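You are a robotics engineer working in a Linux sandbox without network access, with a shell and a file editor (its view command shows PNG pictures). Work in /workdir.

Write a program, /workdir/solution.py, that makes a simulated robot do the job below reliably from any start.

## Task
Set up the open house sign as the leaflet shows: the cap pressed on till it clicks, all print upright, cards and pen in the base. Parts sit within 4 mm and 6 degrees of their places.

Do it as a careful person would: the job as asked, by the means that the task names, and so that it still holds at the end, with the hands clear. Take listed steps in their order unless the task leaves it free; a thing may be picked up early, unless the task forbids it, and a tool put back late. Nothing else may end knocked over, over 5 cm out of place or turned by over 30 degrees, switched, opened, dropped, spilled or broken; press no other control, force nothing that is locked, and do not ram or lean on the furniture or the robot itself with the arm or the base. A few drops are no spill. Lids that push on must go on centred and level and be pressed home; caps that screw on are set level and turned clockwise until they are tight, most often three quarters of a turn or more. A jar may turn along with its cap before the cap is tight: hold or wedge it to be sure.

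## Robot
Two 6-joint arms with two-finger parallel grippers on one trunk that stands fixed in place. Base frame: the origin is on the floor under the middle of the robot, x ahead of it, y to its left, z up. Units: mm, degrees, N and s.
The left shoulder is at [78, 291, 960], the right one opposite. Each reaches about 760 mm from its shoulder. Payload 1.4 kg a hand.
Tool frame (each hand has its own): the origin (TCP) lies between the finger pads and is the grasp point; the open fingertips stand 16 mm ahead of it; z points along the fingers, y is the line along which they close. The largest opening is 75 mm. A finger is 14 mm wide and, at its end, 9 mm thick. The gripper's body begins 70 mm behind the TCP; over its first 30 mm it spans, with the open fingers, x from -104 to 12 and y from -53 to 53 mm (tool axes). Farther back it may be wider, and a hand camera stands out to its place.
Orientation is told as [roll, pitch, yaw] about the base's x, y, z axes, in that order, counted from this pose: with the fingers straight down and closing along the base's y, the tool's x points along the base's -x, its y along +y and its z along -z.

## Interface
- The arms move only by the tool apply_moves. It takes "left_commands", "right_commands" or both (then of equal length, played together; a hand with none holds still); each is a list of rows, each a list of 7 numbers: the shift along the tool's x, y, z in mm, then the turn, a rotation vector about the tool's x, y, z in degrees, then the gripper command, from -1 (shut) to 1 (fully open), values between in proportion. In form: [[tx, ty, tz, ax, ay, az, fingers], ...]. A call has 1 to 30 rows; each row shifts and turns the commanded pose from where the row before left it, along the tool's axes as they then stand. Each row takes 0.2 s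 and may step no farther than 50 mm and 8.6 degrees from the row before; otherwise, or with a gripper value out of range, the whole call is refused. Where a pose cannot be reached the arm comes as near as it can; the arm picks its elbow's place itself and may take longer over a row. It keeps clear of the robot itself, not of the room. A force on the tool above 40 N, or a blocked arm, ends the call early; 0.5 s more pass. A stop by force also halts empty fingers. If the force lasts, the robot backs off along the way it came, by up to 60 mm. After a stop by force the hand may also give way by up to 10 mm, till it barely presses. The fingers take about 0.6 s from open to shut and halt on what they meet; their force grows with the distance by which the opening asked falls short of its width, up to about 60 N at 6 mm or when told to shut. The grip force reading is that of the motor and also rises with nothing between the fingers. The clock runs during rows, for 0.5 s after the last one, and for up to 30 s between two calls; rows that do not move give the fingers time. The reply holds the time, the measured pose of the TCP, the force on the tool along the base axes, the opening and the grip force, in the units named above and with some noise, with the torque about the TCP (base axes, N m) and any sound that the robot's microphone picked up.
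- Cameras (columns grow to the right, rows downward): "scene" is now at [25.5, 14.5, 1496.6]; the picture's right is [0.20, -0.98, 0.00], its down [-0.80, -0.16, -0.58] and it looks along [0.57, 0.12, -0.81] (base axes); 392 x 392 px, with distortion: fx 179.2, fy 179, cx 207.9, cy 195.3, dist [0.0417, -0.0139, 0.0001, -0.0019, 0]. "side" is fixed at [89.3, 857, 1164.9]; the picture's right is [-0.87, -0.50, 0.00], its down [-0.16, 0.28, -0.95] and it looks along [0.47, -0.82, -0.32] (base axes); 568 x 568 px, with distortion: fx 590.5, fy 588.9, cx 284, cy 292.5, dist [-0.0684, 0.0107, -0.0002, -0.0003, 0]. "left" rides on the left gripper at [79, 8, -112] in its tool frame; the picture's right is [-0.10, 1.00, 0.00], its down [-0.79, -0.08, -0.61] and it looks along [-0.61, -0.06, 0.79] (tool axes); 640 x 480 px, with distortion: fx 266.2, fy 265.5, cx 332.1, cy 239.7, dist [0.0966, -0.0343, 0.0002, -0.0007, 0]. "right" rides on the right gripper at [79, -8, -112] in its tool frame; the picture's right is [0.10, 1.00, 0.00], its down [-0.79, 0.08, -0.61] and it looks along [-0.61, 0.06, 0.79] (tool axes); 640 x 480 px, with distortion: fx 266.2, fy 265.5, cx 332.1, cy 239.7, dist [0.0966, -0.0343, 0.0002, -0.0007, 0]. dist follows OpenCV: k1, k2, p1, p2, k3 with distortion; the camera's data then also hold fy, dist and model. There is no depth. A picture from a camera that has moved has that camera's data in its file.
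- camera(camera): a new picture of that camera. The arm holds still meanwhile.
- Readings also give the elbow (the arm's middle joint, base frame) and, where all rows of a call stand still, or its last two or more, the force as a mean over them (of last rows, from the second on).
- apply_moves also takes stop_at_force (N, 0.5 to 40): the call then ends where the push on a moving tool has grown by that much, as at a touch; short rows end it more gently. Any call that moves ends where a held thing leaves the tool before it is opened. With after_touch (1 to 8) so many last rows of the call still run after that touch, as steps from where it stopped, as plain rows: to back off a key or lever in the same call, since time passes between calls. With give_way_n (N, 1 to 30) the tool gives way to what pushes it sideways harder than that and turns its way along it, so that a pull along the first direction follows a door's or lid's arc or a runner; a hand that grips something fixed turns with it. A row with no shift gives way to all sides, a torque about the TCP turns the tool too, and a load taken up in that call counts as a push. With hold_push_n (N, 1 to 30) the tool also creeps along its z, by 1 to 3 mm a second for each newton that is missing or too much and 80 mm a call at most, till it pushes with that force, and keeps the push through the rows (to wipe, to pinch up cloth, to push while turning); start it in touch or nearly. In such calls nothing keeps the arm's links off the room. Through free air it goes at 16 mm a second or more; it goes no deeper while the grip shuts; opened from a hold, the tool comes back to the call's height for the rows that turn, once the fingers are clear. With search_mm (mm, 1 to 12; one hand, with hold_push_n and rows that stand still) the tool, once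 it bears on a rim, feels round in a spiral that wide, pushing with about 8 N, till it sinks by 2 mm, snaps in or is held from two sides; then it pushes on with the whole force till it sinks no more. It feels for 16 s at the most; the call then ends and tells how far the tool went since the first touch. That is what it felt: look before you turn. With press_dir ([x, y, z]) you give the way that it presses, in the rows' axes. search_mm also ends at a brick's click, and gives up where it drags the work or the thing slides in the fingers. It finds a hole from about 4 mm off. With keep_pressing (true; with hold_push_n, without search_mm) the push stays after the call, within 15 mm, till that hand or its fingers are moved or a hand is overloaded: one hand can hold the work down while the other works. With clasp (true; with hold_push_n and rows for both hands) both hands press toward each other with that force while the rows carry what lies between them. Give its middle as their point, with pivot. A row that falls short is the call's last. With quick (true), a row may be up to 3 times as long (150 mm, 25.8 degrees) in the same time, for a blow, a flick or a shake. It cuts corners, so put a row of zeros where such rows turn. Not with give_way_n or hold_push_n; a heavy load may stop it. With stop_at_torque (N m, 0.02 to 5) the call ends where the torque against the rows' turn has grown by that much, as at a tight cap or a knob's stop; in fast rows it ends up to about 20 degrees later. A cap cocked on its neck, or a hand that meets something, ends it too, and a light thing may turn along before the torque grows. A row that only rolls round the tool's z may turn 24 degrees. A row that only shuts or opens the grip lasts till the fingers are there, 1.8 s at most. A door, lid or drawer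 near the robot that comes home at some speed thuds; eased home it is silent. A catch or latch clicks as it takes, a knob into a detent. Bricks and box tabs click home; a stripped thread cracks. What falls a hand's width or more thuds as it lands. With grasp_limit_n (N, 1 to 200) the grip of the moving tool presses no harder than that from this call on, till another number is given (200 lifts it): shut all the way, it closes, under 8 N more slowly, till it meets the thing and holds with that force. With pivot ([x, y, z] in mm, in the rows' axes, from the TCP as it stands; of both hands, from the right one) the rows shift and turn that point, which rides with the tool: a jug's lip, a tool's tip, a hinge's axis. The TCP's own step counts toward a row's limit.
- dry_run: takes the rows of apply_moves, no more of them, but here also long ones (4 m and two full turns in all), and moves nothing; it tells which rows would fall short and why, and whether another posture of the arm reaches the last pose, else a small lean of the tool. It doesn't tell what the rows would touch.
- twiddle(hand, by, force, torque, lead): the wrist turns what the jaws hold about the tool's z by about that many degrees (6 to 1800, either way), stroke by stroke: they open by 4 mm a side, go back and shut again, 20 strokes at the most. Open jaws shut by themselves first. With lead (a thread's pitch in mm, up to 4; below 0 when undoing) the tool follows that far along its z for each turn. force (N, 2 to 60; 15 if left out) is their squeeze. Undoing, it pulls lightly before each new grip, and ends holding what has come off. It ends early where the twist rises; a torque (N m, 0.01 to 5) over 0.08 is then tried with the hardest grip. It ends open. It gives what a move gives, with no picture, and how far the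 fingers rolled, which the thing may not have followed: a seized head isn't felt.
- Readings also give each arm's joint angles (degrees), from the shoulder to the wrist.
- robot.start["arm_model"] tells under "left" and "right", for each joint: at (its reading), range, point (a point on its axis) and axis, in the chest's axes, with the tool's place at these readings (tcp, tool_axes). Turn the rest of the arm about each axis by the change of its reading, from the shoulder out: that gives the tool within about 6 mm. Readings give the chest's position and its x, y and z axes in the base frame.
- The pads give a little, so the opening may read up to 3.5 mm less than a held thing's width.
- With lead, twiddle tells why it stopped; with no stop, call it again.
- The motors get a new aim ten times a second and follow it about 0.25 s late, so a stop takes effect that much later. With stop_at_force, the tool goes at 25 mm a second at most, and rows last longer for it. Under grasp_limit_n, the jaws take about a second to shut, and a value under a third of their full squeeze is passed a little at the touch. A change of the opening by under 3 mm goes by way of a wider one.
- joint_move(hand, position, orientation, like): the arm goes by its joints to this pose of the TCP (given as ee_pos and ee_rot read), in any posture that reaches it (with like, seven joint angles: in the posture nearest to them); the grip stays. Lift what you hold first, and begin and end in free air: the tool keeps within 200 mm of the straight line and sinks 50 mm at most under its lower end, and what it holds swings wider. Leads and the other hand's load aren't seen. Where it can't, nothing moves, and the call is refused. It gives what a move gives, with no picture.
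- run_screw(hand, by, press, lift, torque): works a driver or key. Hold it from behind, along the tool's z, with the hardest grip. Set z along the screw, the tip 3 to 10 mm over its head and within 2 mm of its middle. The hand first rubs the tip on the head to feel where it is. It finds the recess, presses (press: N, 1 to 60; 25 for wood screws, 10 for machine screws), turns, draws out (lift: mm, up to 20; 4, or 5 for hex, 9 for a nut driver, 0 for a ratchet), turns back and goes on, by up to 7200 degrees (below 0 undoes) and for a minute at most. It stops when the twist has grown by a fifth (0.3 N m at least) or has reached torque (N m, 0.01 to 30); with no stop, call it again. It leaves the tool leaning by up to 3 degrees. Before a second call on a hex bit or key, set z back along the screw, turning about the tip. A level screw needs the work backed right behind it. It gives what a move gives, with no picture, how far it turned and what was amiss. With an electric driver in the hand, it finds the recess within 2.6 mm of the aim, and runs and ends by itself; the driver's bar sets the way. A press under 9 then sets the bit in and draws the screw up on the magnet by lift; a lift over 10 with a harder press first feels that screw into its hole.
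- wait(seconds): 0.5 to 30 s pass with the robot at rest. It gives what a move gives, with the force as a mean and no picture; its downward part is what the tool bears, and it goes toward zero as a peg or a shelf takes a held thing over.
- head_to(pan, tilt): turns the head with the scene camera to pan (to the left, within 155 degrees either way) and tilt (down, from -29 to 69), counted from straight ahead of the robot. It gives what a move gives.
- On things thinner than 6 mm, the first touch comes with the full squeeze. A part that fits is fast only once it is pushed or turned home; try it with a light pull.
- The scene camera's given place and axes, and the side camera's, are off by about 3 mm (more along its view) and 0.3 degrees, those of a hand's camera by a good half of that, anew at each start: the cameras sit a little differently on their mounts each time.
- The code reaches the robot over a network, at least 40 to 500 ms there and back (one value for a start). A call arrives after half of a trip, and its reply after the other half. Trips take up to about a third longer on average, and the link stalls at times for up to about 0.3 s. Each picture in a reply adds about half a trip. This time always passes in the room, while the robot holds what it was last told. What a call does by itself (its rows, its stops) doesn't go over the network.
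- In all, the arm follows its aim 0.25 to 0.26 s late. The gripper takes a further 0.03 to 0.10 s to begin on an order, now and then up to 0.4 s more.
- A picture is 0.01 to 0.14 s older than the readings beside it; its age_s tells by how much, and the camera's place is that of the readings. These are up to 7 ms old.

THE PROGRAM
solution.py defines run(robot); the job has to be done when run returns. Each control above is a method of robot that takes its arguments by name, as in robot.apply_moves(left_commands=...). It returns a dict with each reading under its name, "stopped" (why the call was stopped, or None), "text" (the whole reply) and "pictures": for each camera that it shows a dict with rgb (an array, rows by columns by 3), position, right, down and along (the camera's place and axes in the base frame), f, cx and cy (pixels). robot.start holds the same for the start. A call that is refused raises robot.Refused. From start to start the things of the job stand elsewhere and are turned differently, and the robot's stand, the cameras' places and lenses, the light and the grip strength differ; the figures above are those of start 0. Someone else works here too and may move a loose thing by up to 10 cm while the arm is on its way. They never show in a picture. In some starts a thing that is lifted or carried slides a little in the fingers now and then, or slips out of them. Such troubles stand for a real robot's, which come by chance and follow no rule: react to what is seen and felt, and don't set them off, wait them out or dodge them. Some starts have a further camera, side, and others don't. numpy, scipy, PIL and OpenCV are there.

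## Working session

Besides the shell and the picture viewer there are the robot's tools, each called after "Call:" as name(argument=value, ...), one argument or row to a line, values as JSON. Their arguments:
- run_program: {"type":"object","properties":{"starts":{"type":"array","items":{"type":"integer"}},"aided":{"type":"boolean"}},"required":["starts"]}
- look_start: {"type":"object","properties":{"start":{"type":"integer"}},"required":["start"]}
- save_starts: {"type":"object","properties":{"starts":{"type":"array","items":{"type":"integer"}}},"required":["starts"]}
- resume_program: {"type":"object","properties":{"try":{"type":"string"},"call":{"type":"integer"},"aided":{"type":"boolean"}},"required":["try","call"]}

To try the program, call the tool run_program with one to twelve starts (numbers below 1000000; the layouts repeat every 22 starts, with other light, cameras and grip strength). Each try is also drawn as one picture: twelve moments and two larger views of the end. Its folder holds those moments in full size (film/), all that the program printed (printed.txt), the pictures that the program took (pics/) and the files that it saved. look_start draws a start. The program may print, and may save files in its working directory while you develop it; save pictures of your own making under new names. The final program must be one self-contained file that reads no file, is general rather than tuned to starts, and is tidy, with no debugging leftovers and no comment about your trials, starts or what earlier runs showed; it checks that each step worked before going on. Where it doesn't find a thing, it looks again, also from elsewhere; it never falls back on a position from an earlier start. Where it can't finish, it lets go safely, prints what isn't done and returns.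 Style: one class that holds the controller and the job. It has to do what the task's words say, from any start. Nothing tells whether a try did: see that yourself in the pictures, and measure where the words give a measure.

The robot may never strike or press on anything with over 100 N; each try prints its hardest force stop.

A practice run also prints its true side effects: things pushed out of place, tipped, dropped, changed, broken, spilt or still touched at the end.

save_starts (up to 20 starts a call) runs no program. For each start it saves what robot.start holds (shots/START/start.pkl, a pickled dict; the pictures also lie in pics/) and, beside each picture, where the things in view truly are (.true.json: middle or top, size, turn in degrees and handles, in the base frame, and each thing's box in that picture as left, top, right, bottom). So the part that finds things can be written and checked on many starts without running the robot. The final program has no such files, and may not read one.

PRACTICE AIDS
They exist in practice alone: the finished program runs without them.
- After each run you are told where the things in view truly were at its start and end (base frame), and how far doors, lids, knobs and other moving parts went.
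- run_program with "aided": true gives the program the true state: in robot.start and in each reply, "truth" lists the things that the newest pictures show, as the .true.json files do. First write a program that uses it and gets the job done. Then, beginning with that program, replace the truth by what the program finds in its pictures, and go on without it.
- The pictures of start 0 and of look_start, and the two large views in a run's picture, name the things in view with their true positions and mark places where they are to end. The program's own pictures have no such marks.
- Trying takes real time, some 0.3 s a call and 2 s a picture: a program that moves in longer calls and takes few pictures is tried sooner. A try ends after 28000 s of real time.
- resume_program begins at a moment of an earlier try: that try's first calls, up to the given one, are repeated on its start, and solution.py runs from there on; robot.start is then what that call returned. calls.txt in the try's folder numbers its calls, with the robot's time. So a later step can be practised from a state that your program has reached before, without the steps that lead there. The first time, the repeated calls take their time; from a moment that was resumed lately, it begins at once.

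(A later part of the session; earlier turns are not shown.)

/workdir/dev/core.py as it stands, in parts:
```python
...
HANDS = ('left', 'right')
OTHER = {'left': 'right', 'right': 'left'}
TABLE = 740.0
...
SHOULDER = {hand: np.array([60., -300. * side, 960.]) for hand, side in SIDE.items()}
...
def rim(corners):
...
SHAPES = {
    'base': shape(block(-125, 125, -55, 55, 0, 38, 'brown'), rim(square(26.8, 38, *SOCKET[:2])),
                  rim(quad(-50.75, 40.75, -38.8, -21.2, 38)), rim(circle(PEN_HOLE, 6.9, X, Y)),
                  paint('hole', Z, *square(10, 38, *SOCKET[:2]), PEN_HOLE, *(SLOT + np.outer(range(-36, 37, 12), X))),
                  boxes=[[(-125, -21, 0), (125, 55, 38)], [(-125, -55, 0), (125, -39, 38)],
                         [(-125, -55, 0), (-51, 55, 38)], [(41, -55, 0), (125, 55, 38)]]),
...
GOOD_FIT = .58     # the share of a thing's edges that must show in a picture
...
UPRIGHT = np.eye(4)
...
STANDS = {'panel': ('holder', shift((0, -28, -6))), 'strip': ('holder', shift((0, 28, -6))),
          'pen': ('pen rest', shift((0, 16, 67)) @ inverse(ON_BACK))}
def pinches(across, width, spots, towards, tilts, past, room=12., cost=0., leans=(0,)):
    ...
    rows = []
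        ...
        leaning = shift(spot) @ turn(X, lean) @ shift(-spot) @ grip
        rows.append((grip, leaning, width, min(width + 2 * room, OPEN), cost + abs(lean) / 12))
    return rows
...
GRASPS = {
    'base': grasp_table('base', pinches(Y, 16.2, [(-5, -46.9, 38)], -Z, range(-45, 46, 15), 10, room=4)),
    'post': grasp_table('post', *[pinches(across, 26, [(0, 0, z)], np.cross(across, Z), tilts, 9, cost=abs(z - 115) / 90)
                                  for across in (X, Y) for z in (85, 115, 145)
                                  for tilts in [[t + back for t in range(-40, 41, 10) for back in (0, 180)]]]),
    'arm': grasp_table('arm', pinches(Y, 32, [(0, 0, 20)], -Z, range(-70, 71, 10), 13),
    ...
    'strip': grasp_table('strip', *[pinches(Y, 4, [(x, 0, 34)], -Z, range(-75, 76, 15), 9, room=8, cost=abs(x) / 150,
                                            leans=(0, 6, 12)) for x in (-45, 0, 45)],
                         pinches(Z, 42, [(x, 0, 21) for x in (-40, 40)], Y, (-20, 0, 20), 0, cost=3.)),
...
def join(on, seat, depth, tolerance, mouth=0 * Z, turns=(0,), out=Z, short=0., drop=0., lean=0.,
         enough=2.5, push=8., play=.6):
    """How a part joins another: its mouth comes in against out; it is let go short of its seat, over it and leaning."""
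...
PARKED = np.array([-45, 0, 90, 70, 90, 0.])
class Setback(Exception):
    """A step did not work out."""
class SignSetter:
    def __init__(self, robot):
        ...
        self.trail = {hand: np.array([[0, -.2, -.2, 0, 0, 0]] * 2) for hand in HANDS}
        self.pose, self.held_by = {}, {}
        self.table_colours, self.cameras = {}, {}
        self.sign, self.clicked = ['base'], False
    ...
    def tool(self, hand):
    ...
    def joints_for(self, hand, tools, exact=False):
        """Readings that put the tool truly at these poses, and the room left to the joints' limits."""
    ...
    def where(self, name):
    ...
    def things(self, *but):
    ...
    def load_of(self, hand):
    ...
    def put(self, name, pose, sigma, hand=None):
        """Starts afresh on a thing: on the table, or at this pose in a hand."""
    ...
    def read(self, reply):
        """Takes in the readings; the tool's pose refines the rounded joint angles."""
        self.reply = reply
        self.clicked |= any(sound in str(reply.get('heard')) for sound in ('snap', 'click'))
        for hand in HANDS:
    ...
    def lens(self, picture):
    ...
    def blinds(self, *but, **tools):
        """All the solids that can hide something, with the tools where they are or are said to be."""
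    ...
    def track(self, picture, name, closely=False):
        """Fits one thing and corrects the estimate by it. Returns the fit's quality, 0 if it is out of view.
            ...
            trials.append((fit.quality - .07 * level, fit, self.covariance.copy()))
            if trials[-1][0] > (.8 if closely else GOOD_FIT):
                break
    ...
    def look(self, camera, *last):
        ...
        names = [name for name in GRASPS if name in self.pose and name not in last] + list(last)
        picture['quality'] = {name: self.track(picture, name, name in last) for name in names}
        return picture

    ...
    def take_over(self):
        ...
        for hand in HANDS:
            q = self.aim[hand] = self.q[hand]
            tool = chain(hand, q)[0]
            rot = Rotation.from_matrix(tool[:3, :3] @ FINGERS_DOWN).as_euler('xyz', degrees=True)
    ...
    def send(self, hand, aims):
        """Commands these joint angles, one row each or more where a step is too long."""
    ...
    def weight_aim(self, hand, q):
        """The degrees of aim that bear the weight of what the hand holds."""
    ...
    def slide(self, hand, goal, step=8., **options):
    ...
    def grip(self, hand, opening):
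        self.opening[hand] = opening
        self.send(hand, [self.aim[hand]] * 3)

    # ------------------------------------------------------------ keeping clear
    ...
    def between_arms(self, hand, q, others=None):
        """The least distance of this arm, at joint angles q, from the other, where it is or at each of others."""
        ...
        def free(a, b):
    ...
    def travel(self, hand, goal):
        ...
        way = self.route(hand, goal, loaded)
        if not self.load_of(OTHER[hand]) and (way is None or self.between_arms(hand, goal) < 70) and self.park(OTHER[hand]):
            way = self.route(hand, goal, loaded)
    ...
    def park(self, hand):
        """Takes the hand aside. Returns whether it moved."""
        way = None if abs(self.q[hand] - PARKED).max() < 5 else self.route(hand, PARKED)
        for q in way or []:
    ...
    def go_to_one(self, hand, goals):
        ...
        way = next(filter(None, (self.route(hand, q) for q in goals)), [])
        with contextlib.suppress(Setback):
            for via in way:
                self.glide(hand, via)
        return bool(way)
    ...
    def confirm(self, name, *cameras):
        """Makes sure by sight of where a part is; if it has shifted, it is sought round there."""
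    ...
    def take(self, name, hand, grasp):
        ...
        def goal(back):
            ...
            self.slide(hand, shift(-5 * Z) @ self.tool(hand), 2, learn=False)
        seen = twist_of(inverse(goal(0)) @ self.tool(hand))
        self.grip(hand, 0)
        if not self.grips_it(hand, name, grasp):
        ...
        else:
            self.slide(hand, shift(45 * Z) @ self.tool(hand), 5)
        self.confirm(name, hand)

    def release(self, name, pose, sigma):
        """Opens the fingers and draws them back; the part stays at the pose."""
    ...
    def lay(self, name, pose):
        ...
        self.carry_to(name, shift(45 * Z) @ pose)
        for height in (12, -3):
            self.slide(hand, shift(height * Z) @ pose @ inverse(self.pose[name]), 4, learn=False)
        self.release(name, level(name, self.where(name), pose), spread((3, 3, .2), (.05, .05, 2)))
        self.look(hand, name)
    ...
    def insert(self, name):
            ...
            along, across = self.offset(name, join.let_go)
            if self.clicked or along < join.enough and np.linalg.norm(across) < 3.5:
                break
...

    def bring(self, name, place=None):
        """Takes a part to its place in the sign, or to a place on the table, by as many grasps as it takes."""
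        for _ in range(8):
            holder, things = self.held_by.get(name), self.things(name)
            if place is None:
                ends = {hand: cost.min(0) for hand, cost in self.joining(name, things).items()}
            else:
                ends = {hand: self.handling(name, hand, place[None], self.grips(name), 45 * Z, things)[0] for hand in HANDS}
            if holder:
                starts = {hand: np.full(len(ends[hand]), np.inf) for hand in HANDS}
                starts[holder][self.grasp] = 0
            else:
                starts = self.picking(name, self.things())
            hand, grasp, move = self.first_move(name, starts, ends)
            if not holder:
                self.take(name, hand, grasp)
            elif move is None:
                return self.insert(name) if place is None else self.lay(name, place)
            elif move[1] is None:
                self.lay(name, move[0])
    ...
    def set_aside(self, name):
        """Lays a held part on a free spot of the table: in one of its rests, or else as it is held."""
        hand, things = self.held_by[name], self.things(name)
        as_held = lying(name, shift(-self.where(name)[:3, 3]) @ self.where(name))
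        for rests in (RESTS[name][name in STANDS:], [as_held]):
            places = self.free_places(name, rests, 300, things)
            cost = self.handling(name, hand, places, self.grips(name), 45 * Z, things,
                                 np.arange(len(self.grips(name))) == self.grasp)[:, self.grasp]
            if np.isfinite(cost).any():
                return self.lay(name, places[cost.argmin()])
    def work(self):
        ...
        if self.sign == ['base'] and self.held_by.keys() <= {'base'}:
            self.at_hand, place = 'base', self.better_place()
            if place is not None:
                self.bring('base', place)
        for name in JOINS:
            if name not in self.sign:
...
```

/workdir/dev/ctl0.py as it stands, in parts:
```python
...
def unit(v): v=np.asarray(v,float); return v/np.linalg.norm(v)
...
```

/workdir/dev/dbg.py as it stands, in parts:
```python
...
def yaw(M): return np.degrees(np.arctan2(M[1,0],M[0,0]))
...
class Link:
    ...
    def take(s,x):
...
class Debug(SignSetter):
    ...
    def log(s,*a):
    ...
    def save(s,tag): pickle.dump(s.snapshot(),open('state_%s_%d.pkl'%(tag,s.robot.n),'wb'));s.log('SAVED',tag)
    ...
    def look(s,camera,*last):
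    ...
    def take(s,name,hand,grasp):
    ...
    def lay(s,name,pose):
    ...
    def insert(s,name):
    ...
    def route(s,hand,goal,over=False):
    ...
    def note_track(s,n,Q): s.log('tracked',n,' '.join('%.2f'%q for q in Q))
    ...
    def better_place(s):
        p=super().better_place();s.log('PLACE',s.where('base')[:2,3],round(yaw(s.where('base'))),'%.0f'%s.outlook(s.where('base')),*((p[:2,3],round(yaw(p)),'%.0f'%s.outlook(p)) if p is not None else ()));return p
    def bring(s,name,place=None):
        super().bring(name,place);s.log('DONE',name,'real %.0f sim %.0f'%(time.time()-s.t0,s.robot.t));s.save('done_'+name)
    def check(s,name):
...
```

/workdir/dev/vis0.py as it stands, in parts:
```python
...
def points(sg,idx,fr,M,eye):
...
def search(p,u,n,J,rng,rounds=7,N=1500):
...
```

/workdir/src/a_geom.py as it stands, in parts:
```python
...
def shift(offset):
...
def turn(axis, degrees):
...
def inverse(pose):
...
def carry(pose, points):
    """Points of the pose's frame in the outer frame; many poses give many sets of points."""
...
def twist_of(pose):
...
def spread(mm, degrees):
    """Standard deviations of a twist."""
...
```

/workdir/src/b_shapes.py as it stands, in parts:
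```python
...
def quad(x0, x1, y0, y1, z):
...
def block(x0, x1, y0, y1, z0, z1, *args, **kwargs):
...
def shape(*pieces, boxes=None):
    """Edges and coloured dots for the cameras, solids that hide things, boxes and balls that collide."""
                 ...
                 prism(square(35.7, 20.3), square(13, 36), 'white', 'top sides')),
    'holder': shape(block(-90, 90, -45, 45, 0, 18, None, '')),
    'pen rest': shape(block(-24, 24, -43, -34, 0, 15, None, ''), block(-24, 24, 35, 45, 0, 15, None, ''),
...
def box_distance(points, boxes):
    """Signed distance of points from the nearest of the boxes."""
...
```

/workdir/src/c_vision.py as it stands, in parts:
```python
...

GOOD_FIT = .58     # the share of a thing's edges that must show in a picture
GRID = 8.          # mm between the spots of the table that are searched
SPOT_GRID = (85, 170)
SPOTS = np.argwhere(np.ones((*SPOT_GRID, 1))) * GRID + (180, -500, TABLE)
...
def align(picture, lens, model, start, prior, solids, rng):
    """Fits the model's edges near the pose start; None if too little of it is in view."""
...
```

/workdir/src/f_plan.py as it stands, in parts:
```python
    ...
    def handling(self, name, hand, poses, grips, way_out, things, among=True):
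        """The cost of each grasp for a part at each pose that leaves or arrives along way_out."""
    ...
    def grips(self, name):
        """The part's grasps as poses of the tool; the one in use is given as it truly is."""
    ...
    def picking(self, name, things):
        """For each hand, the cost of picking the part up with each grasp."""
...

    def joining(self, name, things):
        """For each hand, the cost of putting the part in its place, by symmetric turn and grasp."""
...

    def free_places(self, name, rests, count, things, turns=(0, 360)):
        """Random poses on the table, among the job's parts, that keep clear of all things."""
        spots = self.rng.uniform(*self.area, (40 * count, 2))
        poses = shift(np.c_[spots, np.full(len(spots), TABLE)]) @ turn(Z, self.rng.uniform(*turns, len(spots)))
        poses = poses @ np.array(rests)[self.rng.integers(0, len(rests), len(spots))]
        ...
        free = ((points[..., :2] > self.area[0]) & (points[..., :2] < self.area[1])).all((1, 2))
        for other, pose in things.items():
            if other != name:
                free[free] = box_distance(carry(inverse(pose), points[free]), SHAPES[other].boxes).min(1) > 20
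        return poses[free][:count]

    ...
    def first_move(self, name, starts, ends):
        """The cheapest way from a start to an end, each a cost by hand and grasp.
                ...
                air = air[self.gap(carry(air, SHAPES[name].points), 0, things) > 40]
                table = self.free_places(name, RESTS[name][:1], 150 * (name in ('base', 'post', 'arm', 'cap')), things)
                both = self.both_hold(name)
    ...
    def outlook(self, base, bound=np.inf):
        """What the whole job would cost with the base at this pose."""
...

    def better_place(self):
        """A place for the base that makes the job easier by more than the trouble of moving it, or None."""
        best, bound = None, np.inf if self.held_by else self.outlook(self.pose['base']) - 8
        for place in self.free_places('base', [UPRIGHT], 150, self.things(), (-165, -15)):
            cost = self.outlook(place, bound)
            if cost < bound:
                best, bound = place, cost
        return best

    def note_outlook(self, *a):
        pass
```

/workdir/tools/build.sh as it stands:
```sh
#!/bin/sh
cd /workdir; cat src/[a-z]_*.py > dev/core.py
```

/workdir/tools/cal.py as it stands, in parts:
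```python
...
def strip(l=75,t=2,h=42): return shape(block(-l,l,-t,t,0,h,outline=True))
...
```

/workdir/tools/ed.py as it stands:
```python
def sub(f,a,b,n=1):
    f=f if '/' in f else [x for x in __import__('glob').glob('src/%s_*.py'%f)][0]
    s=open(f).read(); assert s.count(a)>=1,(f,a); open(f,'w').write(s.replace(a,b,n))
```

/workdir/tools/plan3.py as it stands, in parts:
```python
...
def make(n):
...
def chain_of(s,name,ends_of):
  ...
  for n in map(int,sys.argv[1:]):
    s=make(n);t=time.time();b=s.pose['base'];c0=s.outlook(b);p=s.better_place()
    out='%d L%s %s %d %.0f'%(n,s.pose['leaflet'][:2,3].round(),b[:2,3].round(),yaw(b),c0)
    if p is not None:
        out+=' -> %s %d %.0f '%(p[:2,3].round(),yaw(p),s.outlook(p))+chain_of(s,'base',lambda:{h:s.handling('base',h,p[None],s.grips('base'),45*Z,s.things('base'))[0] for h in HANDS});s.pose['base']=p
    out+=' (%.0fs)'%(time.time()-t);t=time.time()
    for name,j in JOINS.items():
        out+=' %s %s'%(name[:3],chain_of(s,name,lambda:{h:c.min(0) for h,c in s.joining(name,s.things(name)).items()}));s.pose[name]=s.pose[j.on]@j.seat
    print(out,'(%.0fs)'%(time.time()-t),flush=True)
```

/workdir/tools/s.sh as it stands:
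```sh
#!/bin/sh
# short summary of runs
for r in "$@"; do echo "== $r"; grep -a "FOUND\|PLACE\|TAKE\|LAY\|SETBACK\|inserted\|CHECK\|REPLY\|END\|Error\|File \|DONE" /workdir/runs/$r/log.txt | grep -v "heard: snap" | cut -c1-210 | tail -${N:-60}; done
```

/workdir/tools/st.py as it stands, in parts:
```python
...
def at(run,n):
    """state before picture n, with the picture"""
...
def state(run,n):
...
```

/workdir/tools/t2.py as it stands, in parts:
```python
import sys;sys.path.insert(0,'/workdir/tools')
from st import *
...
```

```bash
cd /workdir; cat > /tmp/e.py <<'EOT'
import sys;sys.path.insert(0,'/workdir/tools')
from ed import sub
# holder edges
sub('b',"""    'holder': shape(block(-90, 90, -45, 45, 0, 18, None, '')),""",
"""    'holder': shape(block(-90, 90, -45, 45, 0, 18, None, 'top sides'), rim(quad(-82, 82, 25, 31, 18))),""")
sub('d',"cost + abs(lean) / 12))","cost + lean / 4))")
sub('d',"leans=(0, 6, 12))","leans=(0, 4, 8, 12))")
sub('d',"""         enough=2.5, push=8., play=.6):""","""         enough=2.5, push=8., play=.6):""")
# joining tolerance across
sub('g',"if self.clicked or along < join.enough and np.linalg.norm(across) < 3.5:",
        "if self.clicked or along < join.enough and np.linalg.norm(across) < (10 if join.on == 'base' else 4.5):")
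# no wide search for what was just seen
sub('e',"""        self.pose, self.held_by = {}, {}
""","""        self.pose, self.held_by, self.just_seen = {}, {}, set()
""")
sub('e',"""        self.reply = reply
""","""        self.reply, self.just_seen = reply, set()
""")
sub('e',"""        picture['quality'] = {name: self.track(picture, name, name in last) for name in names}
""","""        picture['quality'] = {name: self.track(picture, name, name in set(last) - self.just_seen) for name in names}
        self.just_seen |= {name for name in last if picture['quality'][name] > CLEAR_FIT}
""")
sub('e',"(.8 if closely else GOOD_FIT)","(CLEAR_FIT if closely else GOOD_FIT)")
sub('c',"""GOOD_FIT = .58     # the share of a thing's edges that must show in a picture
""","""GOOD_FIT = .58     # the share of a thing's edges that must show in a picture
CLEAR_FIT = .78    # the share that leaves no room for another pose
""")
sub('e',"""            q = self.aim[hand] = self.q[hand]
""","""            q = self.aim[hand] = self.q[hand] + self.weight_aim(hand, self.q[hand])
""")
sub('e',"""        self.send(hand, [self.aim[hand]] * 3)
""","""        with contextlib.suppress(Setback):
            self.send(hand, [self.aim[hand]] * 3)
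""")
sub('e',"""        \"\"\"Takes the hand aside. Returns whether it moved.\"\"\"
        way = None if abs(self.q[hand] - PARKED).max() < 5 else self.route(hand, PARKED)""",
"""        \"\"\"Takes the hand aside, if it is empty. Returns whether it moved.\"\"\"
        way = None if self.load_of(hand) or abs(self.q[hand] - PARKED).max() < 5 else self.route(hand, PARKED)""")
sub('e',"if not self.load_of(OTHER[hand]) and (way is None or self.between_arms(hand, goal) < 70) and self.park(OTHER[hand]):",
        "if (way is None or self.between_arms(hand, goal) < 70) and self.park(OTHER[hand]):")
sub('g',"""        for height in (12, -3):
            self.slide(hand, shift(height * Z) @ pose @ inverse(self.pose[name]), 4, learn=False)
""","""        self.slide(hand, shift(12 * Z) @ pose @ inverse(self.pose[name]), 4, learn=False)
        with contextlib.suppress(Setback):     # meeting the table may stop the move
            self.slide(hand, shift(-3 * Z) @ pose @ inverse(self.pose[name]), 4, learn=False)
""")
# starts, base places
sub('f',"""    def joining(self, name, things):""","""    def starting(self, name):
        \"\"\"For each hand, the cost of beginning with each grasp; a held part allows only the one in use.\"\"\"
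        if name not in self.held_by:
            return self.picking(name, self.things())
        in_use = np.arange(len(GRASPS[name].grip)) == self.grasp
        return {hand: np.where(in_use & (hand == self.held_by[name]), 0, np.inf) for hand in HANDS}

    def placing(self, name, places):
        \"\"\"For each hand, the cost of setting the part down at each of the places with each grasp.\"\"\"
        return {hand: self.handling(name, hand, places, self.grips(name), 45 * Z, self.things(name)) for hand in HANDS}

    def joining(self, name, things):""")
s=open('src/f_plan.py').read()
a=s.index("    def better_place(self):");b=s.index("    def note_outlook")
s=s[:a]+'''    def better_place(self):
        """Where to set the base next, so that the job gets easier by more than the trouble of moving it; or None."""
        best, bound = None, np.inf if self.held_by else self.outlook(self.pose['base'])
        places = self.free_places('base', [UPRIGHT], 1500, self.things())
        cost = np.hstack(list(self.placing('base', places).values())) + 1
        price = (np.hstack(list(self.starting('base').values())) + cost).min(1, initial=np.inf) + 4
        first = np.arange(len(places))
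        for _ in range(2 * np.isfinite(price).any()):
            taken_at = price[:, None] + cost
            offers = taken_at.min(0) + cost
            first = np.where(offers.min(1) < price, first[taken_at.argmin(0)[offers.argmin(1)]], first)
            price = np.minimum(price, offers.min(1))
        for i in np.argsort(places[:, 1, 0] > -.2, kind='stable')[np.argsort(places[:, 1, 0] > -.2, kind='stable') >= 0][:0]:
            pass
        for i in sorted(np.flatnonzero(np.isfinite(price)), key=lambda i: places[i, 1, 0] > -.2)[:200]:
            total = price[i] + self.outlook(places[i], bound - price[i])
            self.note_place(places[i], price[i], total)
            if total < bound:
                best, bound = places[first[i]], total
        return best

    def note_place(self, *a):
        pass

'''+s[b:]
s=s.replace('''        for i in np.argsort(places[:, 1, 0] > -.2, kind='stable')[np.argsort(places[:, 1, 0] > -.2, kind='stable') >= 0][:0]:
            pass
''','')
open('src/f_plan.py','w').write(s)
sub('f',"150 * (name in ('base', 'post', 'arm', 'cap'))","150 * (name in ('post', 'arm', 'cap'))")
sub('g',"""            holder, things = self.held_by.get(name), self.things(name)
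            if place is None:
                ends = {hand: cost.min(0) for hand, cost in self.joining(name, things).items()}
            else:
                ends = {hand: self.handling(name, hand, place[None], self.grips(name), 45 * Z, things)[0] for hand in HANDS}
            if holder:
                starts = {hand: np.full(len(ends[hand]), np.inf) for hand in HANDS}
                starts[holder][self.grasp] = 0
            else:
                starts = self.picking(name, self.things())
            hand, grasp, move = self.first_move(name, starts, ends)
            if not holder:
                self.take(name, hand, grasp)
            elif move is None:
                return self.insert(name) if place is None else self.lay(name, place)
""","""            ends = {hand: cost.min(0) for hand, cost in self.joining(name, self.things(name)).items()}
            hand, grasp, move = self.first_move(name, self.starting(name), ends)
            if name not in self.held_by:
                self.take(name, hand, grasp)
            elif move is None:
                return self.insert(name)
""")
sub('g',"""    def bring(self, name, place=None):
        \"\"\"Takes a part to its place in the sign, or to a place on the table, by as many grasps as it takes.\"\"\"""",
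"""    def place_base(self):
        \"\"\"Sets the base where the arms can build the sign on it.\"\"\"
        for _ in range(4):
            place = self.better_place()
            if place is None:
                break
            if not self.held_by:
                starts, ends = self.starting('base'), self.placing('base', place[None])
                self.take('base', *self.first_move('base', starts, {hand: ends[hand][0] for hand in HANDS})[:2])
            self.lay('base', place)
        if self.held_by:
            self.set_aside('base')

    def bring(self, name):
        \"\"\"Takes a part to its place in the sign, by as many grasps as it takes.\"\"\"""")
sub('h',"""            self.at_hand, place = 'base', self.better_place()
            if place is not None:
                self.bring('base', place)
""","""            self.at_hand = 'base'
            self.place_base()
""")
sub('h',"""        hand, things = self.held_by[name], self.things(name)
        as_held""","""        as_held""")
sub('h',"""            places = self.free_places(name, rests, 300, things)
            cost = self.handling(name, hand, places, self.grips(name), 45 * Z, things,
                                 np.arange(len(self.grips(name))) == self.grasp)[:, self.grasp]
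""","""            places = self.free_places(name, rests, 300, self.things())
            cost = self.placing(name, places)[self.held_by[name]][:, self.grasp]
""")
sub('f',"def free_places(self, name, rests, count, things, turns=(0, 360)):","def free_places(self, name, rests, count):")
sub('f',"self.rng.uniform(*turns, len(spots))","self.rng.uniform(0, 360, len(spots))")
sub('f',"""        for other, pose in things.items():
            if other != name:
                free[free] = box_distance(carry(inverse(pose), points[free]), SHAPES[other].boxes).min(1) > 20
""","""        for other, pose in self.things(name).items():
            free[free] = box_distance(carry(inverse(pose), points[free]), SHAPES[other].boxes).min(1) > 20
""")
sub('f',"'cap')), things)","'cap')))")
sub('f',"[UPRIGHT], 1500, self.things())","[UPRIGHT], 1500)")
sub('h',"300, self.things())","300)")
# draw out
sub('g',"""        seen = twist_of(inverse(goal(0)) @ self.tool(hand))
""","""        stood, seen = self.where(name), twist_of(inverse(goal(0)) @ self.tool(hand))
""")
sub('g',"""        else:
            self.slide(hand, shift(45 * Z) @ self.tool(hand), 5)
        self.confirm(name, hand)
""","""        else:
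            lifted = shift(45 * Z) @ self.tool(hand)
            if name == 'strip' and stood[2, 2] > .9:
                self.draw_out(hand, stood)
            self.slide(hand, lifted, 5)
        self.confirm(name, hand)

    def draw_out(self, hand, stood):
        \"\"\"Frees the strip from its holder's narrow slot, in which it jams unless it is upright.

        Where the arm cannot hold it upright, it draws the holder a little nearer.
        \"\"\"
        inward = unit((SHOULDER[hand] - stood[:3, 3]) * (1, 1, 0))
        for lean in (-1.5, -5, 2, -8):
            drags = shift(np.outer(range(0, 36, 5), inward))
            upright = stood @ turn(X, lean) @ inverse(self.pose['strip'])
            room = self.joints_for(hand, shift(20 * Z) @ drags @ upright)[1]
            drag = drags[np.minimum(room, 1).argmax()]
            self.slide(hand, drag @ upright, 3, learn=False)
            self.slide(hand, shift(20 * Z) @ drag @ upright, 3, learn=False)
            self.put('holder', drag @ stood @ STANDS['strip'][1], 0)
            picture = self.look(hand, 'strip')
            fits = [align(picture, self.lens(picture), SHAPES['holder'], pose, np.diag(spread(4, 3) ** 2),
                          self.blinds('holder'), self.rng)
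                    for pose in (self.pose['holder'], self.where('strip') @ STANDS['strip'][1])]
            stayed, came_along = [fit.quality if fit else 0 for fit in fits]
            self.note_track('holder', (stayed, came_along, lean, np.linalg.norm(drag[:3, 3])))
            if came_along < max(stayed, GOOD_FIT):
                return
        self.slide(hand, drag @ upright, 3, learn=False)
        self.release('strip', drag @ stood, spread(3, 2))
        raise Setback('it sticks in its holder')
""")
sub('dev/dbg.py',"""    def bring(s,name,place=None):
        super().bring(name,place);""","""    def place_base(s):
        super().place_base();s.log('DONE base');s.save('done_base')
    def bring(s,name):
        super().bring(name);""")
EOT
python3 /tmp/e.py; sh tools/build.sh
cat > /tmp/a.py <<'EOT'
import sys;sys.path.insert(0,'/workdir/tools')
from st import *
for run,n in (('026_start9',350),):
    s,p=at(run,n);s.just_seen=set()
    for k in GRASPS: s.track(p,k,k=='strip')
    for pose in (s.pose['holder'],s.where('strip')@STANDS['strip'][1]):
        for i in range(3):
            f=align(p,s.lens(p),SHAPES['holder'],pose,np.diag(spread(4,3)**2),s.blinds('holder'),s.rng);print(run,n,f and (round(f.quality,2),f.count,twist_of(inverse(pose)@f.pose)/spread(1,1)))
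for run in ('024_start8','025_start0','025_start6'):
    import re
    n=int(re.findall(r'\[(\d+)\] look \w+ strip.*\n\[\d+\] in hand',open('/workdir/runs/%s/log.txt'%run).read())[0])
    s,p=at(run,n);s.just_seen=set()
    for k in GRASPS: s.track(p,k,k=='strip')
    for pose in (s.pose['holder'],s.where('strip')@STANDS['strip'][1],shift(-25*Z)@s.where('strip')@STANDS['strip'][1]):
        for i in range(2):
            f=align(p,s.lens(p),SHAPES['holder'],pose,np.diag(spread(4,3)**2),s.blinds('holder'),s.rng);print(run,n,f and (round(f.quality,2),f.count,twist_of(inverse(pose)@f.pose)/spread(1,1)))
EOT
python3 /tmp/a.py
```

```text
026_start9 350 (np.float64(0.29), np.int64(123), array([-0.5,  7.4, 10.7,  1.1,  1.7, -0.3]))
026_start9 350 (np.float64(0.5), np.int64(120), array([-8.4,  6. , 13.7,  6.8,  4.9,  3.3]))
026_start9 350 (np.float64(0.32), np.int64(125), array([ 1.8,  7.7, 10.4,  2.5,  0. , -1.4]))
026_start9 350 (np.float64(0.88), np.int64(124), array([-1.5, -2.7, -0. , -8.6,  1.8,  0.2]))
026_start9 350 (np.float64(0.87), np.int64(124), array([-1.5, -2.7, -0. , -8.6,  1.8,  0.2]))
026_start9 350 (np.float64(0.88), np.int64(124), array([-1.5, -2.7, -0. , -8.6,  1.8,  0.2]))
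024_start8 268 (np.float64(0.8), np.int64(134), array([ 0.5, -0.4, -0.2, -0.3, -0.3, -0.1]))
024_start8 268 (np.float64(0.8), np.int64(134), array([ 0.6, -0.4, -0.2, -0.3, -0.3, -0.1]))
024_start8 268 (np.float64(0.27), np.int64(122), array([ 1.9,  8.1, -6.7, -4.8, -0.2, -7.6]))
024_start8 268 (np.float64(0.29), np.int64(129), array([-0.3,  8. , -4.3,  0.5, -2.7, -5.9]))
024_start8 268 (np.float64(0.8), np.int64(134), array([ -2.3,  -0.3, -19.3,  -0.3,   0.7,   0.3]))
024_start8 268 (np.float64(0.8), np.int64(134), array([ -2.3,  -0.3, -19.3,  -0.3,   0.7,   0.4]))
025_start0 1073 (np.float64(0.82), np.int64(122), array([-0.3, -2.8, -0.9, -0.1, -0.2, -1.1]))
025_start0 1073 (np.float64(0.82), np.int64(122), array([-0.2, -2.8, -0.9, -0.1, -0.2, -1.1]))
025_start0 1073 (np.float64(0.47), np.int64(66), array([  1.1,   5.2, -10.3,  -4.4,   1.7, -10. ]))
025_start0 1073 (np.float64(0.58), np.int64(58), array([  0.6,   6.2, -10.2,  -5.3,   2.1,  -9.3]))
025_start0 1073 (np.float64(0.84), np.int64(122), array([  0.1,   1.1, -12.8,   2.2,   0.3,  -0.1]))
025_start0 1073 (np.float64(0.84), np.int64(122), array([  0.1,   1.1, -12.8,   2.2,   0.3,  -0.1]))
025_start6 279 (np.float64(0.82), np.int64(85), array([-1.5, -4.1, -3.1,  0.1,  0. , -0.4]))
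025_start6 279 (np.float64(0.82), np.int64(85), array([-1.5, -4.1, -3.1,  0.1,  0. , -0.4]))
025_start6 279 (np.float64(0.45), np.int64(88), array([  5.2,  -0.2, -11.3,  -2.4,  -0.9,  -0.5]))
025_start6 279 (np.float64(0.4), np.int64(88), array([ 5.2, -1.2, -8.5, -2.3, -3. , -1.4]))
025_start6 279 (np.float64(0.75), np.int64(85), array([ -0.2,  -2.7, -13.6,   0.9,  -5. ,  -1.3]))
025_start6 279 (np.float64(0.75), np.int64(85), array([ -0.2,  -2.7, -13.5,   0.9,  -5. ,  -1.3]))
```

```bash
cd /workdir; cat > /tmp/e.py <<'EOT'
import sys;sys.path.insert(0,'/workdir/tools')
from ed import sub
sub('g',"""            stayed, came_along = [fit.quality if fit else 0 for fit in fits]
            self.note_track('holder', (stayed, came_along, lean, np.linalg.norm(drag[:3, 3])))
            if came_along < max(stayed, GOOD_FIT):
                return
""","""            fit = max(fits, key=lambda fit: fit.quality if fit else 0)
            self.note_track('holder', (fit.quality, carry(fit.pose, -28 * Y)[2] - TABLE, lean, np.linalg.norm(drag[:3, 3])))
            if not fit or fit.quality < GOOD_FIT or carry(fit.pose @ inverse(in_slot), 0 * Z)[2] < stood[2, 3] + 10:
                return
""")
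sub('g',"""        inward = unit((SHOULDER[hand] - stood[:3, 3]) * (1, 1, 0))
        for lean in (-1.5, -5, 2, -8):
            drags = shift(np.outer(range(0, 36, 5), inward))
""","""        drags = shift(np.outer(range(0, 36, 5), unit((SHOULDER[hand] - stood[:3, 3]) * (1, 1, 0))))
        in_slot = STANDS['strip'][1]
        for lean in (-1.5, -5, 2, -8):
""")
sub('g',"drag @ stood @ STANDS['strip'][1], 0)","drag @ stood @ in_slot, 0)")
sub('g',"self.where('strip') @ STANDS['strip'][1])]","self.where('strip') @ in_slot)]")
sub('g',"shift(20 * Z) @ drags","shift(24 * Z) @ drags")
sub('g',"shift(20 * Z) @ drag @","shift(24 * Z) @ drag @")
sub('g',"carry(fit.pose @ inverse(in_slot), 0 * Z)[2] <","(fit.pose @ inverse(in_slot))[2, 3] <")
sub('g',"self.note_track('holder', (fit.quality,","fit and self.note_track('holder', (fit.quality,")
sub('tools/plan3.py',"""    s=make(n);t=time.time();b=s.pose['base'];c0=s.outlook(b);p=s.better_place()
    out='%d L%s %s %d %.0f'%(n,s.pose['leaflet'][:2,3].round(),b[:2,3].round(),yaw(b),c0)
    if p is not None:
        out+=' -> %s %d %.0f '%(p[:2,3].round(),yaw(p),s.outlook(p))+chain_of(s,'base',lambda:{h:s.handling('base',h,p[None],s.grips('base'),45*Z,s.things('base'))[0] for h in HANDS});s.pose['base']=p
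""","""    s=make(n);t=time.time();b=s.pose['base'];c0=s.outlook(b)
    out='%d %s %d %.0f'%(n,b[:2,3].round(),yaw(b),c0)
    for k in range(4):
        p=s.better_place()
        if p is None: break
        h,g,m=s.first_move('base',s.starting('base'),{h:c[0] for h,c in s.placing('base',p[None]).items()})
        out+=' -%s%d> %s %d %.0f '%(h[0],g,p[:2,3].round(),yaw(p),s.outlook(p));s.pose['base']=p
""")
EOT
python3 /tmp/e.py; sh tools/build.sh
(python3 tools/plan3.py 5 0 1 2 3 4 6 7 8 9 10 > /tmp/p1.txt 2>&1 &); python3 tools/plan3.py 11 12 13 14 15 16 17 18 19 20 21 >/tmp/p2.txt 2>&1; sleep 20; cat /tmp/p1.txt /tmp/p2.txt
```

```text
Still running in the background as job /tmp/bash_jobs.1000/f0d6d0dc75c5 (pid 1808).
```

```bash
cat /tmp/p1.txt /tmp/p2.txt
```

```text
5 [571. 182.] -149 62 -l7> [585. 137.] -90 inf  -l1> [541. 196.] -23 37  (122s) pos l28Hr170 arm l10 cap l21 pan r9 str l8 car r14Hl24 pen r5 (6s)
0 [569. 104.] -88 inf -l1> [564.  74.] -67 34  (72s) pos l48 arm l4 cap l2 pan r19 str l8 car r16Hl24 pen r5 (1s)
1 [447. 206.] 17 32 (35s) pos l9 arm l8 cap l28 pan r7 str l25 car r9Hl64 pen r25 (1s)
2 [394. 176.] -6 35 (49s) pos l61Hr162 arm l6 cap l19 pan r7 str l92 car l5Hr44 pen r5 (6s)
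3 [517. 172.] 175 63 -l7> [522.  99.] -113 49  -l2> [500. 128.] -35 30  (158s) pos l40 arm l8 cap l45 pan r7 str l8 car r18Hl24 pen r5 (1s)
11 [432. 212.] -147 45 -l5> [379. 189.] -102 inf  -l2> [484. 216.] -23 32  (163s) pos l40 arm l6 cap l23 pan r9 str l25 car r7Hl46 pen r25 (1s)
12 [537.  47.] -89 51 -l1> [420.  54.] -86 38  (95s) pos l13 arm l8 cap l49 pan r17 str r144 car r7Hl66 pen r25 (1s)
13 [490. 204.] 33 inf -l1> [553. 213.] -31 39  (76s) pos l13 arm l6 cap l28 pan r9 str l16 car r19Hl24 pen r13Hl94 (3s)
14 [531. 176.] -23 52 -l2> [494. 143.] -108 46  -l7> [496. 176.] -149 33  (134s) pos l48 arm l31 cap l23 pan l17 str r144 car r9Hl71 pen r25 (1s)
15 [420. 218.] -146 37 (64s) pos l40 arm l10Tl22 cap l28 pan l3 str r144 car r19Hl29 pen l2 (2s)
```

```bash
cd /workdir; pkill -f plan3.py; N=200 sh tools/s.sh 025_start6 | cut -c1-170; grep -a "look" runs/025_start6/log.txt | awk -F'[][]' '$2>=20 && $2<=75' | cut -c1-150
```

```text
== 025_start6
[26] FOUND bas[ 1. -1. -0.] pos[ 1.  0. -0.] arm[ 2.  0. -0.] cap[2. 1. 0.] pan[ 0. -1.  0.] str[ 0. -1. -1.] car[ 0. -0. -0.] pen[ 7. -3.  0.] [[[484.0, 508.0, 740.0], [
[26] PLACE [555.7  34.3] 57 inf [543.5  44.8] -62 43
[26] TAKE base right 0
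[36] LAY base [501.4  56.6 740. ] -13
[44] TAKE base left 0
[48] SETBACK base it is not where it was ['work', 'bring', 'bring', 'take', 'take', 'confirm']
[84] PLACE [560.7  46.8] -13 46
[84] TAKE post left 61
[97] TAKE post right 158
[138] inserted post TRUE [-0.1 -0.7 -0.5] yaw -90 tilt 0 [ 0.4 -0.1  0.7  0.   0.2  0.3]
[138] DONE post real 349 sim 410
[138] TAKE arm left 6
[184] inserted arm TRUE [ 2.9 -0.6 -2. ] yaw 0 tilt 2 [ 0.1 -0.1  0.1  0.2  0.4  0.1]
[184] DONE arm real 459 sim 529
[184] TAKE cap left 30
[234] inserted cap TRUE [ 3.1 -1.   0. ] yaw 1 tilt 1 [-0.2 -0.4  0.8  0.  -0.1  0.3]
[234] DONE cap real 583 sim 667
[234] TAKE panel right 7
[265] inserted panel TRUE [ 0.9 -0.2 -3.8] yaw 0 tilt 2 [ 0.3  0.1  0.6 -1.7  0.4 -0.1]
[265] DONE panel real 650 sim 735
[265] TAKE strip right 93
[281] TAKE strip left 6
[325] inserted strip TRUE [ 3.  -1.2 -3. ] yaw 0 tilt 2 [-0.   0.6 -0.7  0.9 -0.1 -0.1]
[325] DONE strip real 780 sim 874
[325] TAKE cards right 19
[339] TAKE cards left 24
[375] inserted cards TRUE [-0.4  0.   0. ] yaw 0 tilt 0 [-0.5  0.6  0.9  0.5  0.5  0.1]
[375] DONE cards real 883 sim 986
[375] TAKE pen right 25
[437] CHECK pen TRUE [ 0.4 -0.2  0. ] yaw -31 tilt 0 [-0.1 -0.2  1.4  0.8 -1.2 -0.1]
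[437] inserted pen TRUE [ 0.4 -0.2  0. ] yaw -31 tilt 0 [-0.1 -0.2  1.4  0.8 -1.2 -0.1]
[437] DONE pen real 1010 sim 1136
[438] REPLY apply_moves None ["left hand out of reach, approached as far as the arm can: row 9 (row 9: the arm would meet the robot's body; short by 8.0 mm and 3.0 degree
[440] CHECK post TRUE [ 1.1 -1.5  0.5] yaw -90 tilt 1 [-0.4  0.   1.4 -0.1  1.  -0.2]
[443] CHECK arm TRUE [ 2.9 -0.6 -2. ] yaw 0 tilt 2 [-0.6 -0.7 -0.  -0.   0.7  0.2]
[445] CHECK cap TRUE [ 3.1 -1.   0. ] yaw 1 tilt 1 [ 0.2  0.5 -0.4  0.3 -0.1  0.9]
[447] CHECK panel TRUE [ 1.9  0.1 -3.8] yaw 0 tilt 2 [ 1.2 -1.9 -0.1 -1.4  0.2  0.1]
[449] CHECK strip TRUE [ 3.  -1.2 -3. ] yaw 0 tilt 2 [ 0.9  0.9 -1.1  1.   0.   0.2]
[451] CHECK cards TRUE [-0.4  0.   0. ] yaw 0 tilt 0 [-0.4  0.4  0.5 -0.2  0.   0.5]
[454] CHECK pen TRUE [ 0.4 -0.2  0. ] yaw -31 tilt 0 [-0.5 -0.5  4.   1.1 -0.  -0. ]
[460] END real 1055 cpu 267 sim 1204
[21] look right  ~ 
[23] look scene  ~ bas 0.98
[26] look right  ~ bas 0.95 pan 0.88 car 0.80
[28] look right base 0.81[ 0.4  0.1 -0.2] ~ pos 0.90 arm 0.97 cap 0.67
[30] look right base 0.87[ 0.7 -0.1 -0.2] ~ pos 0.79 arm 0.76
[32] look right base 0.79[ 0.8  0.  -0.2] ~ pos 0.87 arm 0.68
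[36] look right base 0.81[ 0.6 -1.6 -2.1] ~ arm 0.75
[39] look right base 0.87[ 1.9  0.7 -0.8] ~ pan 1.00 str 1.00
[44] look right base 0.91[ 1.  -0.3 -0. ] ~ pos 0.92 pan 0.91 str 1.00
[47] look left base 0.36[-59.    8.7  -0.1] ~ pos 0.92 pan 0.96 str 1.00 car 0.64
[48] look left base 0.43[-59.    8.7  -0. ] ~ pos 0.94 pan 0.93 str 1.00 car 0.62
[52] look left base 0.38[-59.    8.8  -0. ] ~ pan 1.00 car 1.00
[54] look right base 0.51[-59.1   8.7  -0. ] ~ pos 0.85 arm 0.86 cap 0.85 pan 0.92 car 1.00
[56] look left base 0.44[-59.1   8.7  -0. ] ~ pos 0.93 pan 1.00
[58] look right base 0.42[-59.1   8.7  -0. ] ~ pos 0.86 arm 0.91 cap 0.83 pan 0.93
[61] look left  ~ bas 0.42 pos 0.69 arm 0.83 cap 0.74 pan 1.00 str 0.96 car 0.98
[63] look left  ~ bas 0.41 pos 0.76 arm 0.84 pan 0.88 str 1.00 car 0.77
[65] look left  ~ pos 0.97 arm 0.88
[67] look left  ~ bas 0.50 pos 0.70 arm 0.95 cap 0.88
[70] look right  ~ bas 0.44 str 0.82 car 0.71 pen 0.59
[72] look right  ~ bas 0.46 pos 0.98 arm 0.96 pan 0.95 str 0.79 car 1.00 pen 0.73
[74] look right  ~ bas 0.31 pos 0.81 arm 0.68 car 1.00
```

```bash
cd /workdir; cat > /tmp/a.py <<'EOT'
import sys;sys.path.insert(0,'/workdir/tools')
from st import *
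for run,ns in (('026_start9',(350,449)),('025_start6',(48,138)),('026_start5',(129,150))):
  for n in ns:
    s=state(run,n);print(run,n,s.pose['base'][:2,3],yaw(s.pose['base']))
for run,n in (('025_start6',47),('026_start5',128)):
    s,p=at(run,n);print(s.q,s.tool('left')[:3,3])
EOT
python3 /tmp/a.py; sed -n 43,48p runs/025_start6/calls.txt; sed -n 123,129p runs/026_start5/calls.txt; python3 tools/ov.py 025_start6 2 44 47; cp view/a.png view/b.png; python3 tools/ov.py 026_start5 2 123 128 || ls runs/026_start5/ov | sed -n 100,130p
```

```text
026_start9 350 [548.9  65.2] -31.89506638939837
026_start9 449 [475.4 125.2] -31.814008860639678
025_start6 48 [501.   56.7] -12.947902029905908
025_start6 138 [560.1  46.9] -12.794264787089277
026_start5 129 [576.3 171.7] -93.02428734217585
026_start5 150 [632.1 164.6] -94.77847422092367
{'left': array([ 40.3,  33.6, 110.8,  -6. , 108.8,  21. ]), 'right': array([-44.8,  -0.2,  89.7,  70. ,  90.1,   0.2])} [452.8  16.2 811.6]
{'left': array([  6.2,  55.5,  60.6,  65.2,  58.8, -85.3]), 'right': array([-45.3,   0. ,  89.8,  70.3,  90. ,   0. ])} [532.2 205.1 818.3]
43 142.6 s apply_moves
44 142.9 s camera
45 150.0 s apply_moves
46 155.7 s apply_moves
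47 156.0 s camera
48 157.0 s camera
123 355.5 s apply_moves
124 355.9 s camera
125 373.7 s apply_moves
126 380.7 s apply_moves
127 381.7 s apply_moves
128 382.1 s camera
129 383.4 s camera
129_raw.png
133.pkl
133_raw.png
135.pkl
135_raw.png
137.pkl
137_raw.png
139.pkl
139_raw.png
142.pkl
142_raw.png
144.pkl
144_raw.png
146.pkl
146_raw.png
148.pkl
148_raw.png
150.pkl
150_raw.png
154.pkl
154_raw.png
156.pkl
156_raw.png
162.pkl
162_raw.png
164.pkl
164_raw.png
166.pkl
166_raw.png
168.pkl
168_raw.pngTraceback (most recent call last):
  File "/workdir/tools/ov.py", line 6, in <module>
    s,p=at(run,n)
        ~~^^^^^^^
  File "/workdir/tools/st.py", line 8, in at
    b,p=pickle.load(open('/workdir/runs/%s/ov/%03d.pkl'%(run,n),'rb'));s.__dict__.update(pickle.loads(b))
                    ~~~~^^^^^^^^^^^^^^^^^^^^^^^^^^^^^^^^^^^^^^^^^^^^^
FileNotFoundError: [Errno 2] No such file or directory: '/workdir/runs/026_start5/ov/123.pkl'
```

View /workdir/view/b.png

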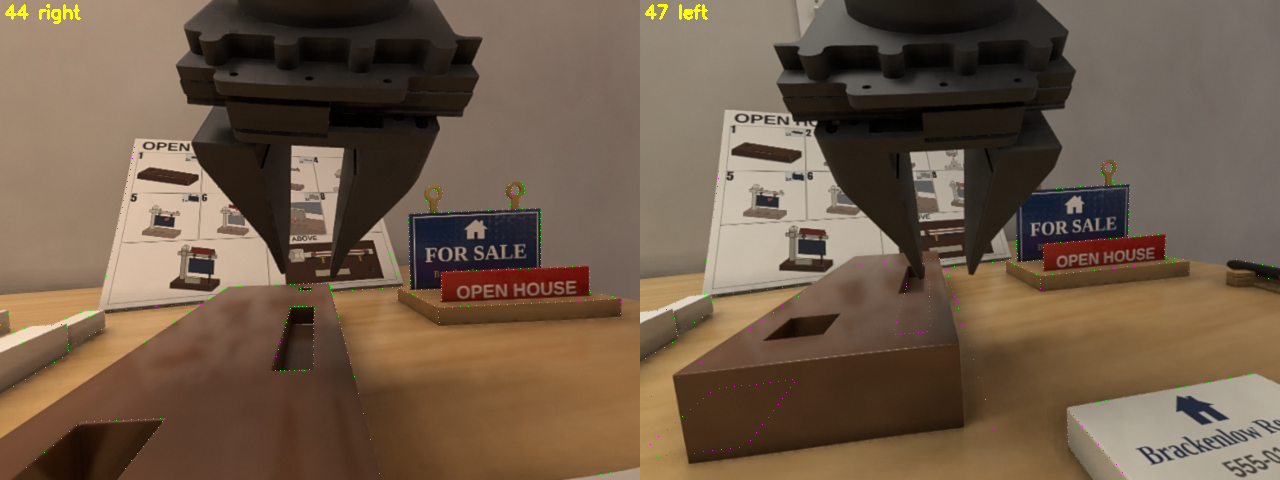

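```bash
cd /workdir; cat /tmp/p1.txt /tmp/p2.txt | cut -c1-200; for r in 024_start8 025_start0 025_start6 026_start9; do echo $r; grep -a "^\[[0-9]*\] look" runs/$r/log.txt | python3 -c "
import sys,re
L=[(int(l[1:l.index(']')]),float(m.group(1))) for l in sys.stdin for m in [re.search(r'bas?e? (\d\.\d\d)',l)] if m and float(m.group(1))>0]
print(len(L),[x for x in L if x[1]<.6])"; done
```

```text
5 [571. 182.] -149 62 -l7> [585. 137.] -90 inf  -l1> [541. 196.] -23 37  (122s) pos l28Hr170 arm l10 cap l21 pan r9 str l8 car r14Hl24 pen r5 (6s)
0 [569. 104.] -88 inf -l1> [564.  74.] -67 34  (72s) pos l48 arm l4 cap l2 pan r19 str l8 car r16Hl24 pen r5 (1s)
1 [447. 206.] 17 32 (35s) pos l9 arm l8 cap l28 pan r7 str l25 car r9Hl64 pen r25 (1s)
2 [394. 176.] -6 35 (49s) pos l61Hr162 arm l6 cap l19 pan r7 str l92 car l5Hr44 pen r5 (6s)
3 [517. 172.] 175 63 -l7> [522.  99.] -113 49  -l2> [500. 128.] -35 30  (158s) pos l40 arm l8 cap l45 pan r7 str l8 car r18Hl24 pen r5 (1s)
4 [427. 219.] -177 61 -l5> [365. 279.] -92 inf  -l4> [411. 269.] -33 33  (139s) pos l13 arm l6 cap l21 pan r21 str l92 car r7Hl66 pen r5 (1s)
11 [432. 212.] -147 45 -l5> [379. 189.] -102 inf  -l2> [484. 216.] -23 32  (163s) pos l40 arm l6 cap l23 pan r9 str l25 car r7Hl46 pen r25 (1s)
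12 [537.  47.] -89 51 -l1> [420.  54.] -86 38  (95s) pos l13 arm l8 cap l49 pan r17 str r144 car r7Hl66 pen r25 (1s)
13 [490. 204.] 33 inf -l1> [553. 213.] -31 39  (76s) pos l13 arm l6 cap l28 pan r9 str l16 car r19Hl24 pen r13Hl94 (3s)
14 [531. 176.] -23 52 -l2> [494. 143.] -108 46  -l7> [496. 176.] -149 33  (134s) pos l48 arm l31 cap l23 pan l17 str r144 car r9Hl71 pen r25 (1s)
15 [420. 218.] -146 37 (64s) pos l40 arm l10Tl22 cap l28 pan l3 str r144 car r19Hl29 pen l2 (2s)
16 [450. 149.] -12 34 (50s) pos l61Hr158 arm l6 cap l30 pan r7 str l16 car r14Hl24 pen r5 (6s)
024_start8
211 []
025_start0
180 [(1304, 0.59)]
025_start6
134 [(47, 0.36), (48, 0.43), (52, 0.38), (54, 0.51), (56, 0.44), (58, 0.42), (61, 0.42), (63, 0.41), (67, 0.5), (70, 0.44), (72, 0.46), (74, 0.31), (76, 0.4), (78, 0.47), (80, 0.49), (82, 0.53), (84, 0.52)]
026_start9
178 [(352, 0.31), (356, 0.52), (358, 0.32), (359, 0.51), (361, 0.32), (367, 0.24), (373, 0.33), (376, 0.46), (378, 0.4), (384, 0.23), (387, 0.27), (391, 0.33), (393, 0.37), (395, 0.29), (397, 0.42), (400, 0.3), (403, 0.39), (522, 0.56), (531, 0.59)]
```

```bash
cd /workdir; cat > /tmp/a.py <<'EOT'
import sys;sys.path.insert(0,'/workdir/tools')
from plan3 import *
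rng=np.random.default_rng(0)
for n,(x,y,a) in {5:(541,196,-23),0:(564,74,-67),1:(447,206,17),3:(500,128,-35),4:(411,269,-33),13:(553,213,-31),14:(496,176,-149),12:(420,54,-86)}.items():
    s=make(n);B=shift((x,y,TABLE))@turn(Z,float(a));out=[]
    for k in range(60):
        d=rng.uniform(55,100);t=rng.uniform(0,6.28);P=shift((d*np.cos(t),d*np.sin(t),0))@B
        pts=carry(P,SHAPES['base'].points)
        if min(box_distance(carry(inverse(p),pts),SHAPES[o].boxes).min() for o,p in s.things('base').items())<3: continue
        bad=[];s.note_outlook=lambda name,d,p: bad.append(name[:3]) if min(d,p)==np.inf else None
        c=s.outlook(P);out.append('%s%s'%((P[:2,3]-B[:2,3]).round().astype(int).tolist(),'%.0f'%c if not bad else bad))
        if len(out)>=10: break
    print(n,*out,flush=True)
EOT
python3 /tmp/a.py
```

```text
5 [-11, -82]38 [-11, -60]38 [29, -51]39 [21, -72]39 [17, -77]39 [-7, -73]38 [-8, -60]38 [-7, -56]38
0 [25, -51]38 [23, -60]37
1 [61, -15]34 [-90, 11]39 [72, -44]41 [81, 49]['pan'] [60, 52]['pan'] [73, 0]34 [53, -71]41 [91, -11]37 [98, -16]44 [-95, 14]40
3 [-28, -89]31 [7, -68]30 [65, 32]30 [-64, -38]36 [55, -25]29 [38, -77]30 [-83, -48]37 [-14, -55]30 [37, -72]30 [30, -73]30
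4 [-59, 81]46 [-49, 40]37 [-82, 33]38 [-80, 8]37 [-29, -56]36 [-34, 63]45 [-85, -31]37 [-61, -23]36 [-13, -54]36 [-59, -30]36
13 [-79, -47]69 [58, 7]39 [-71, 15]44 [76, 46]46 [59, -25]39 [59, 2]39 [69, -4]40 [-54, -32]54 [-89, -45]69 [-79, -18]53
14 [5, -85]39 [45, -44]48 [47, 43]37 [31, -71]48 [58, 29]43 [8, -57]36 [41, -62]48 [41, -42]43 [11, -74]38 [6, -74]37
12 [-87, 9]38 [-74, -6]36 [-65, -43]36 [65, -48]49 [-78, -35]35 [66, -51]49 [54, 28]50 [90, 13]74 [-71, 12]38 [-84, 48]40
```

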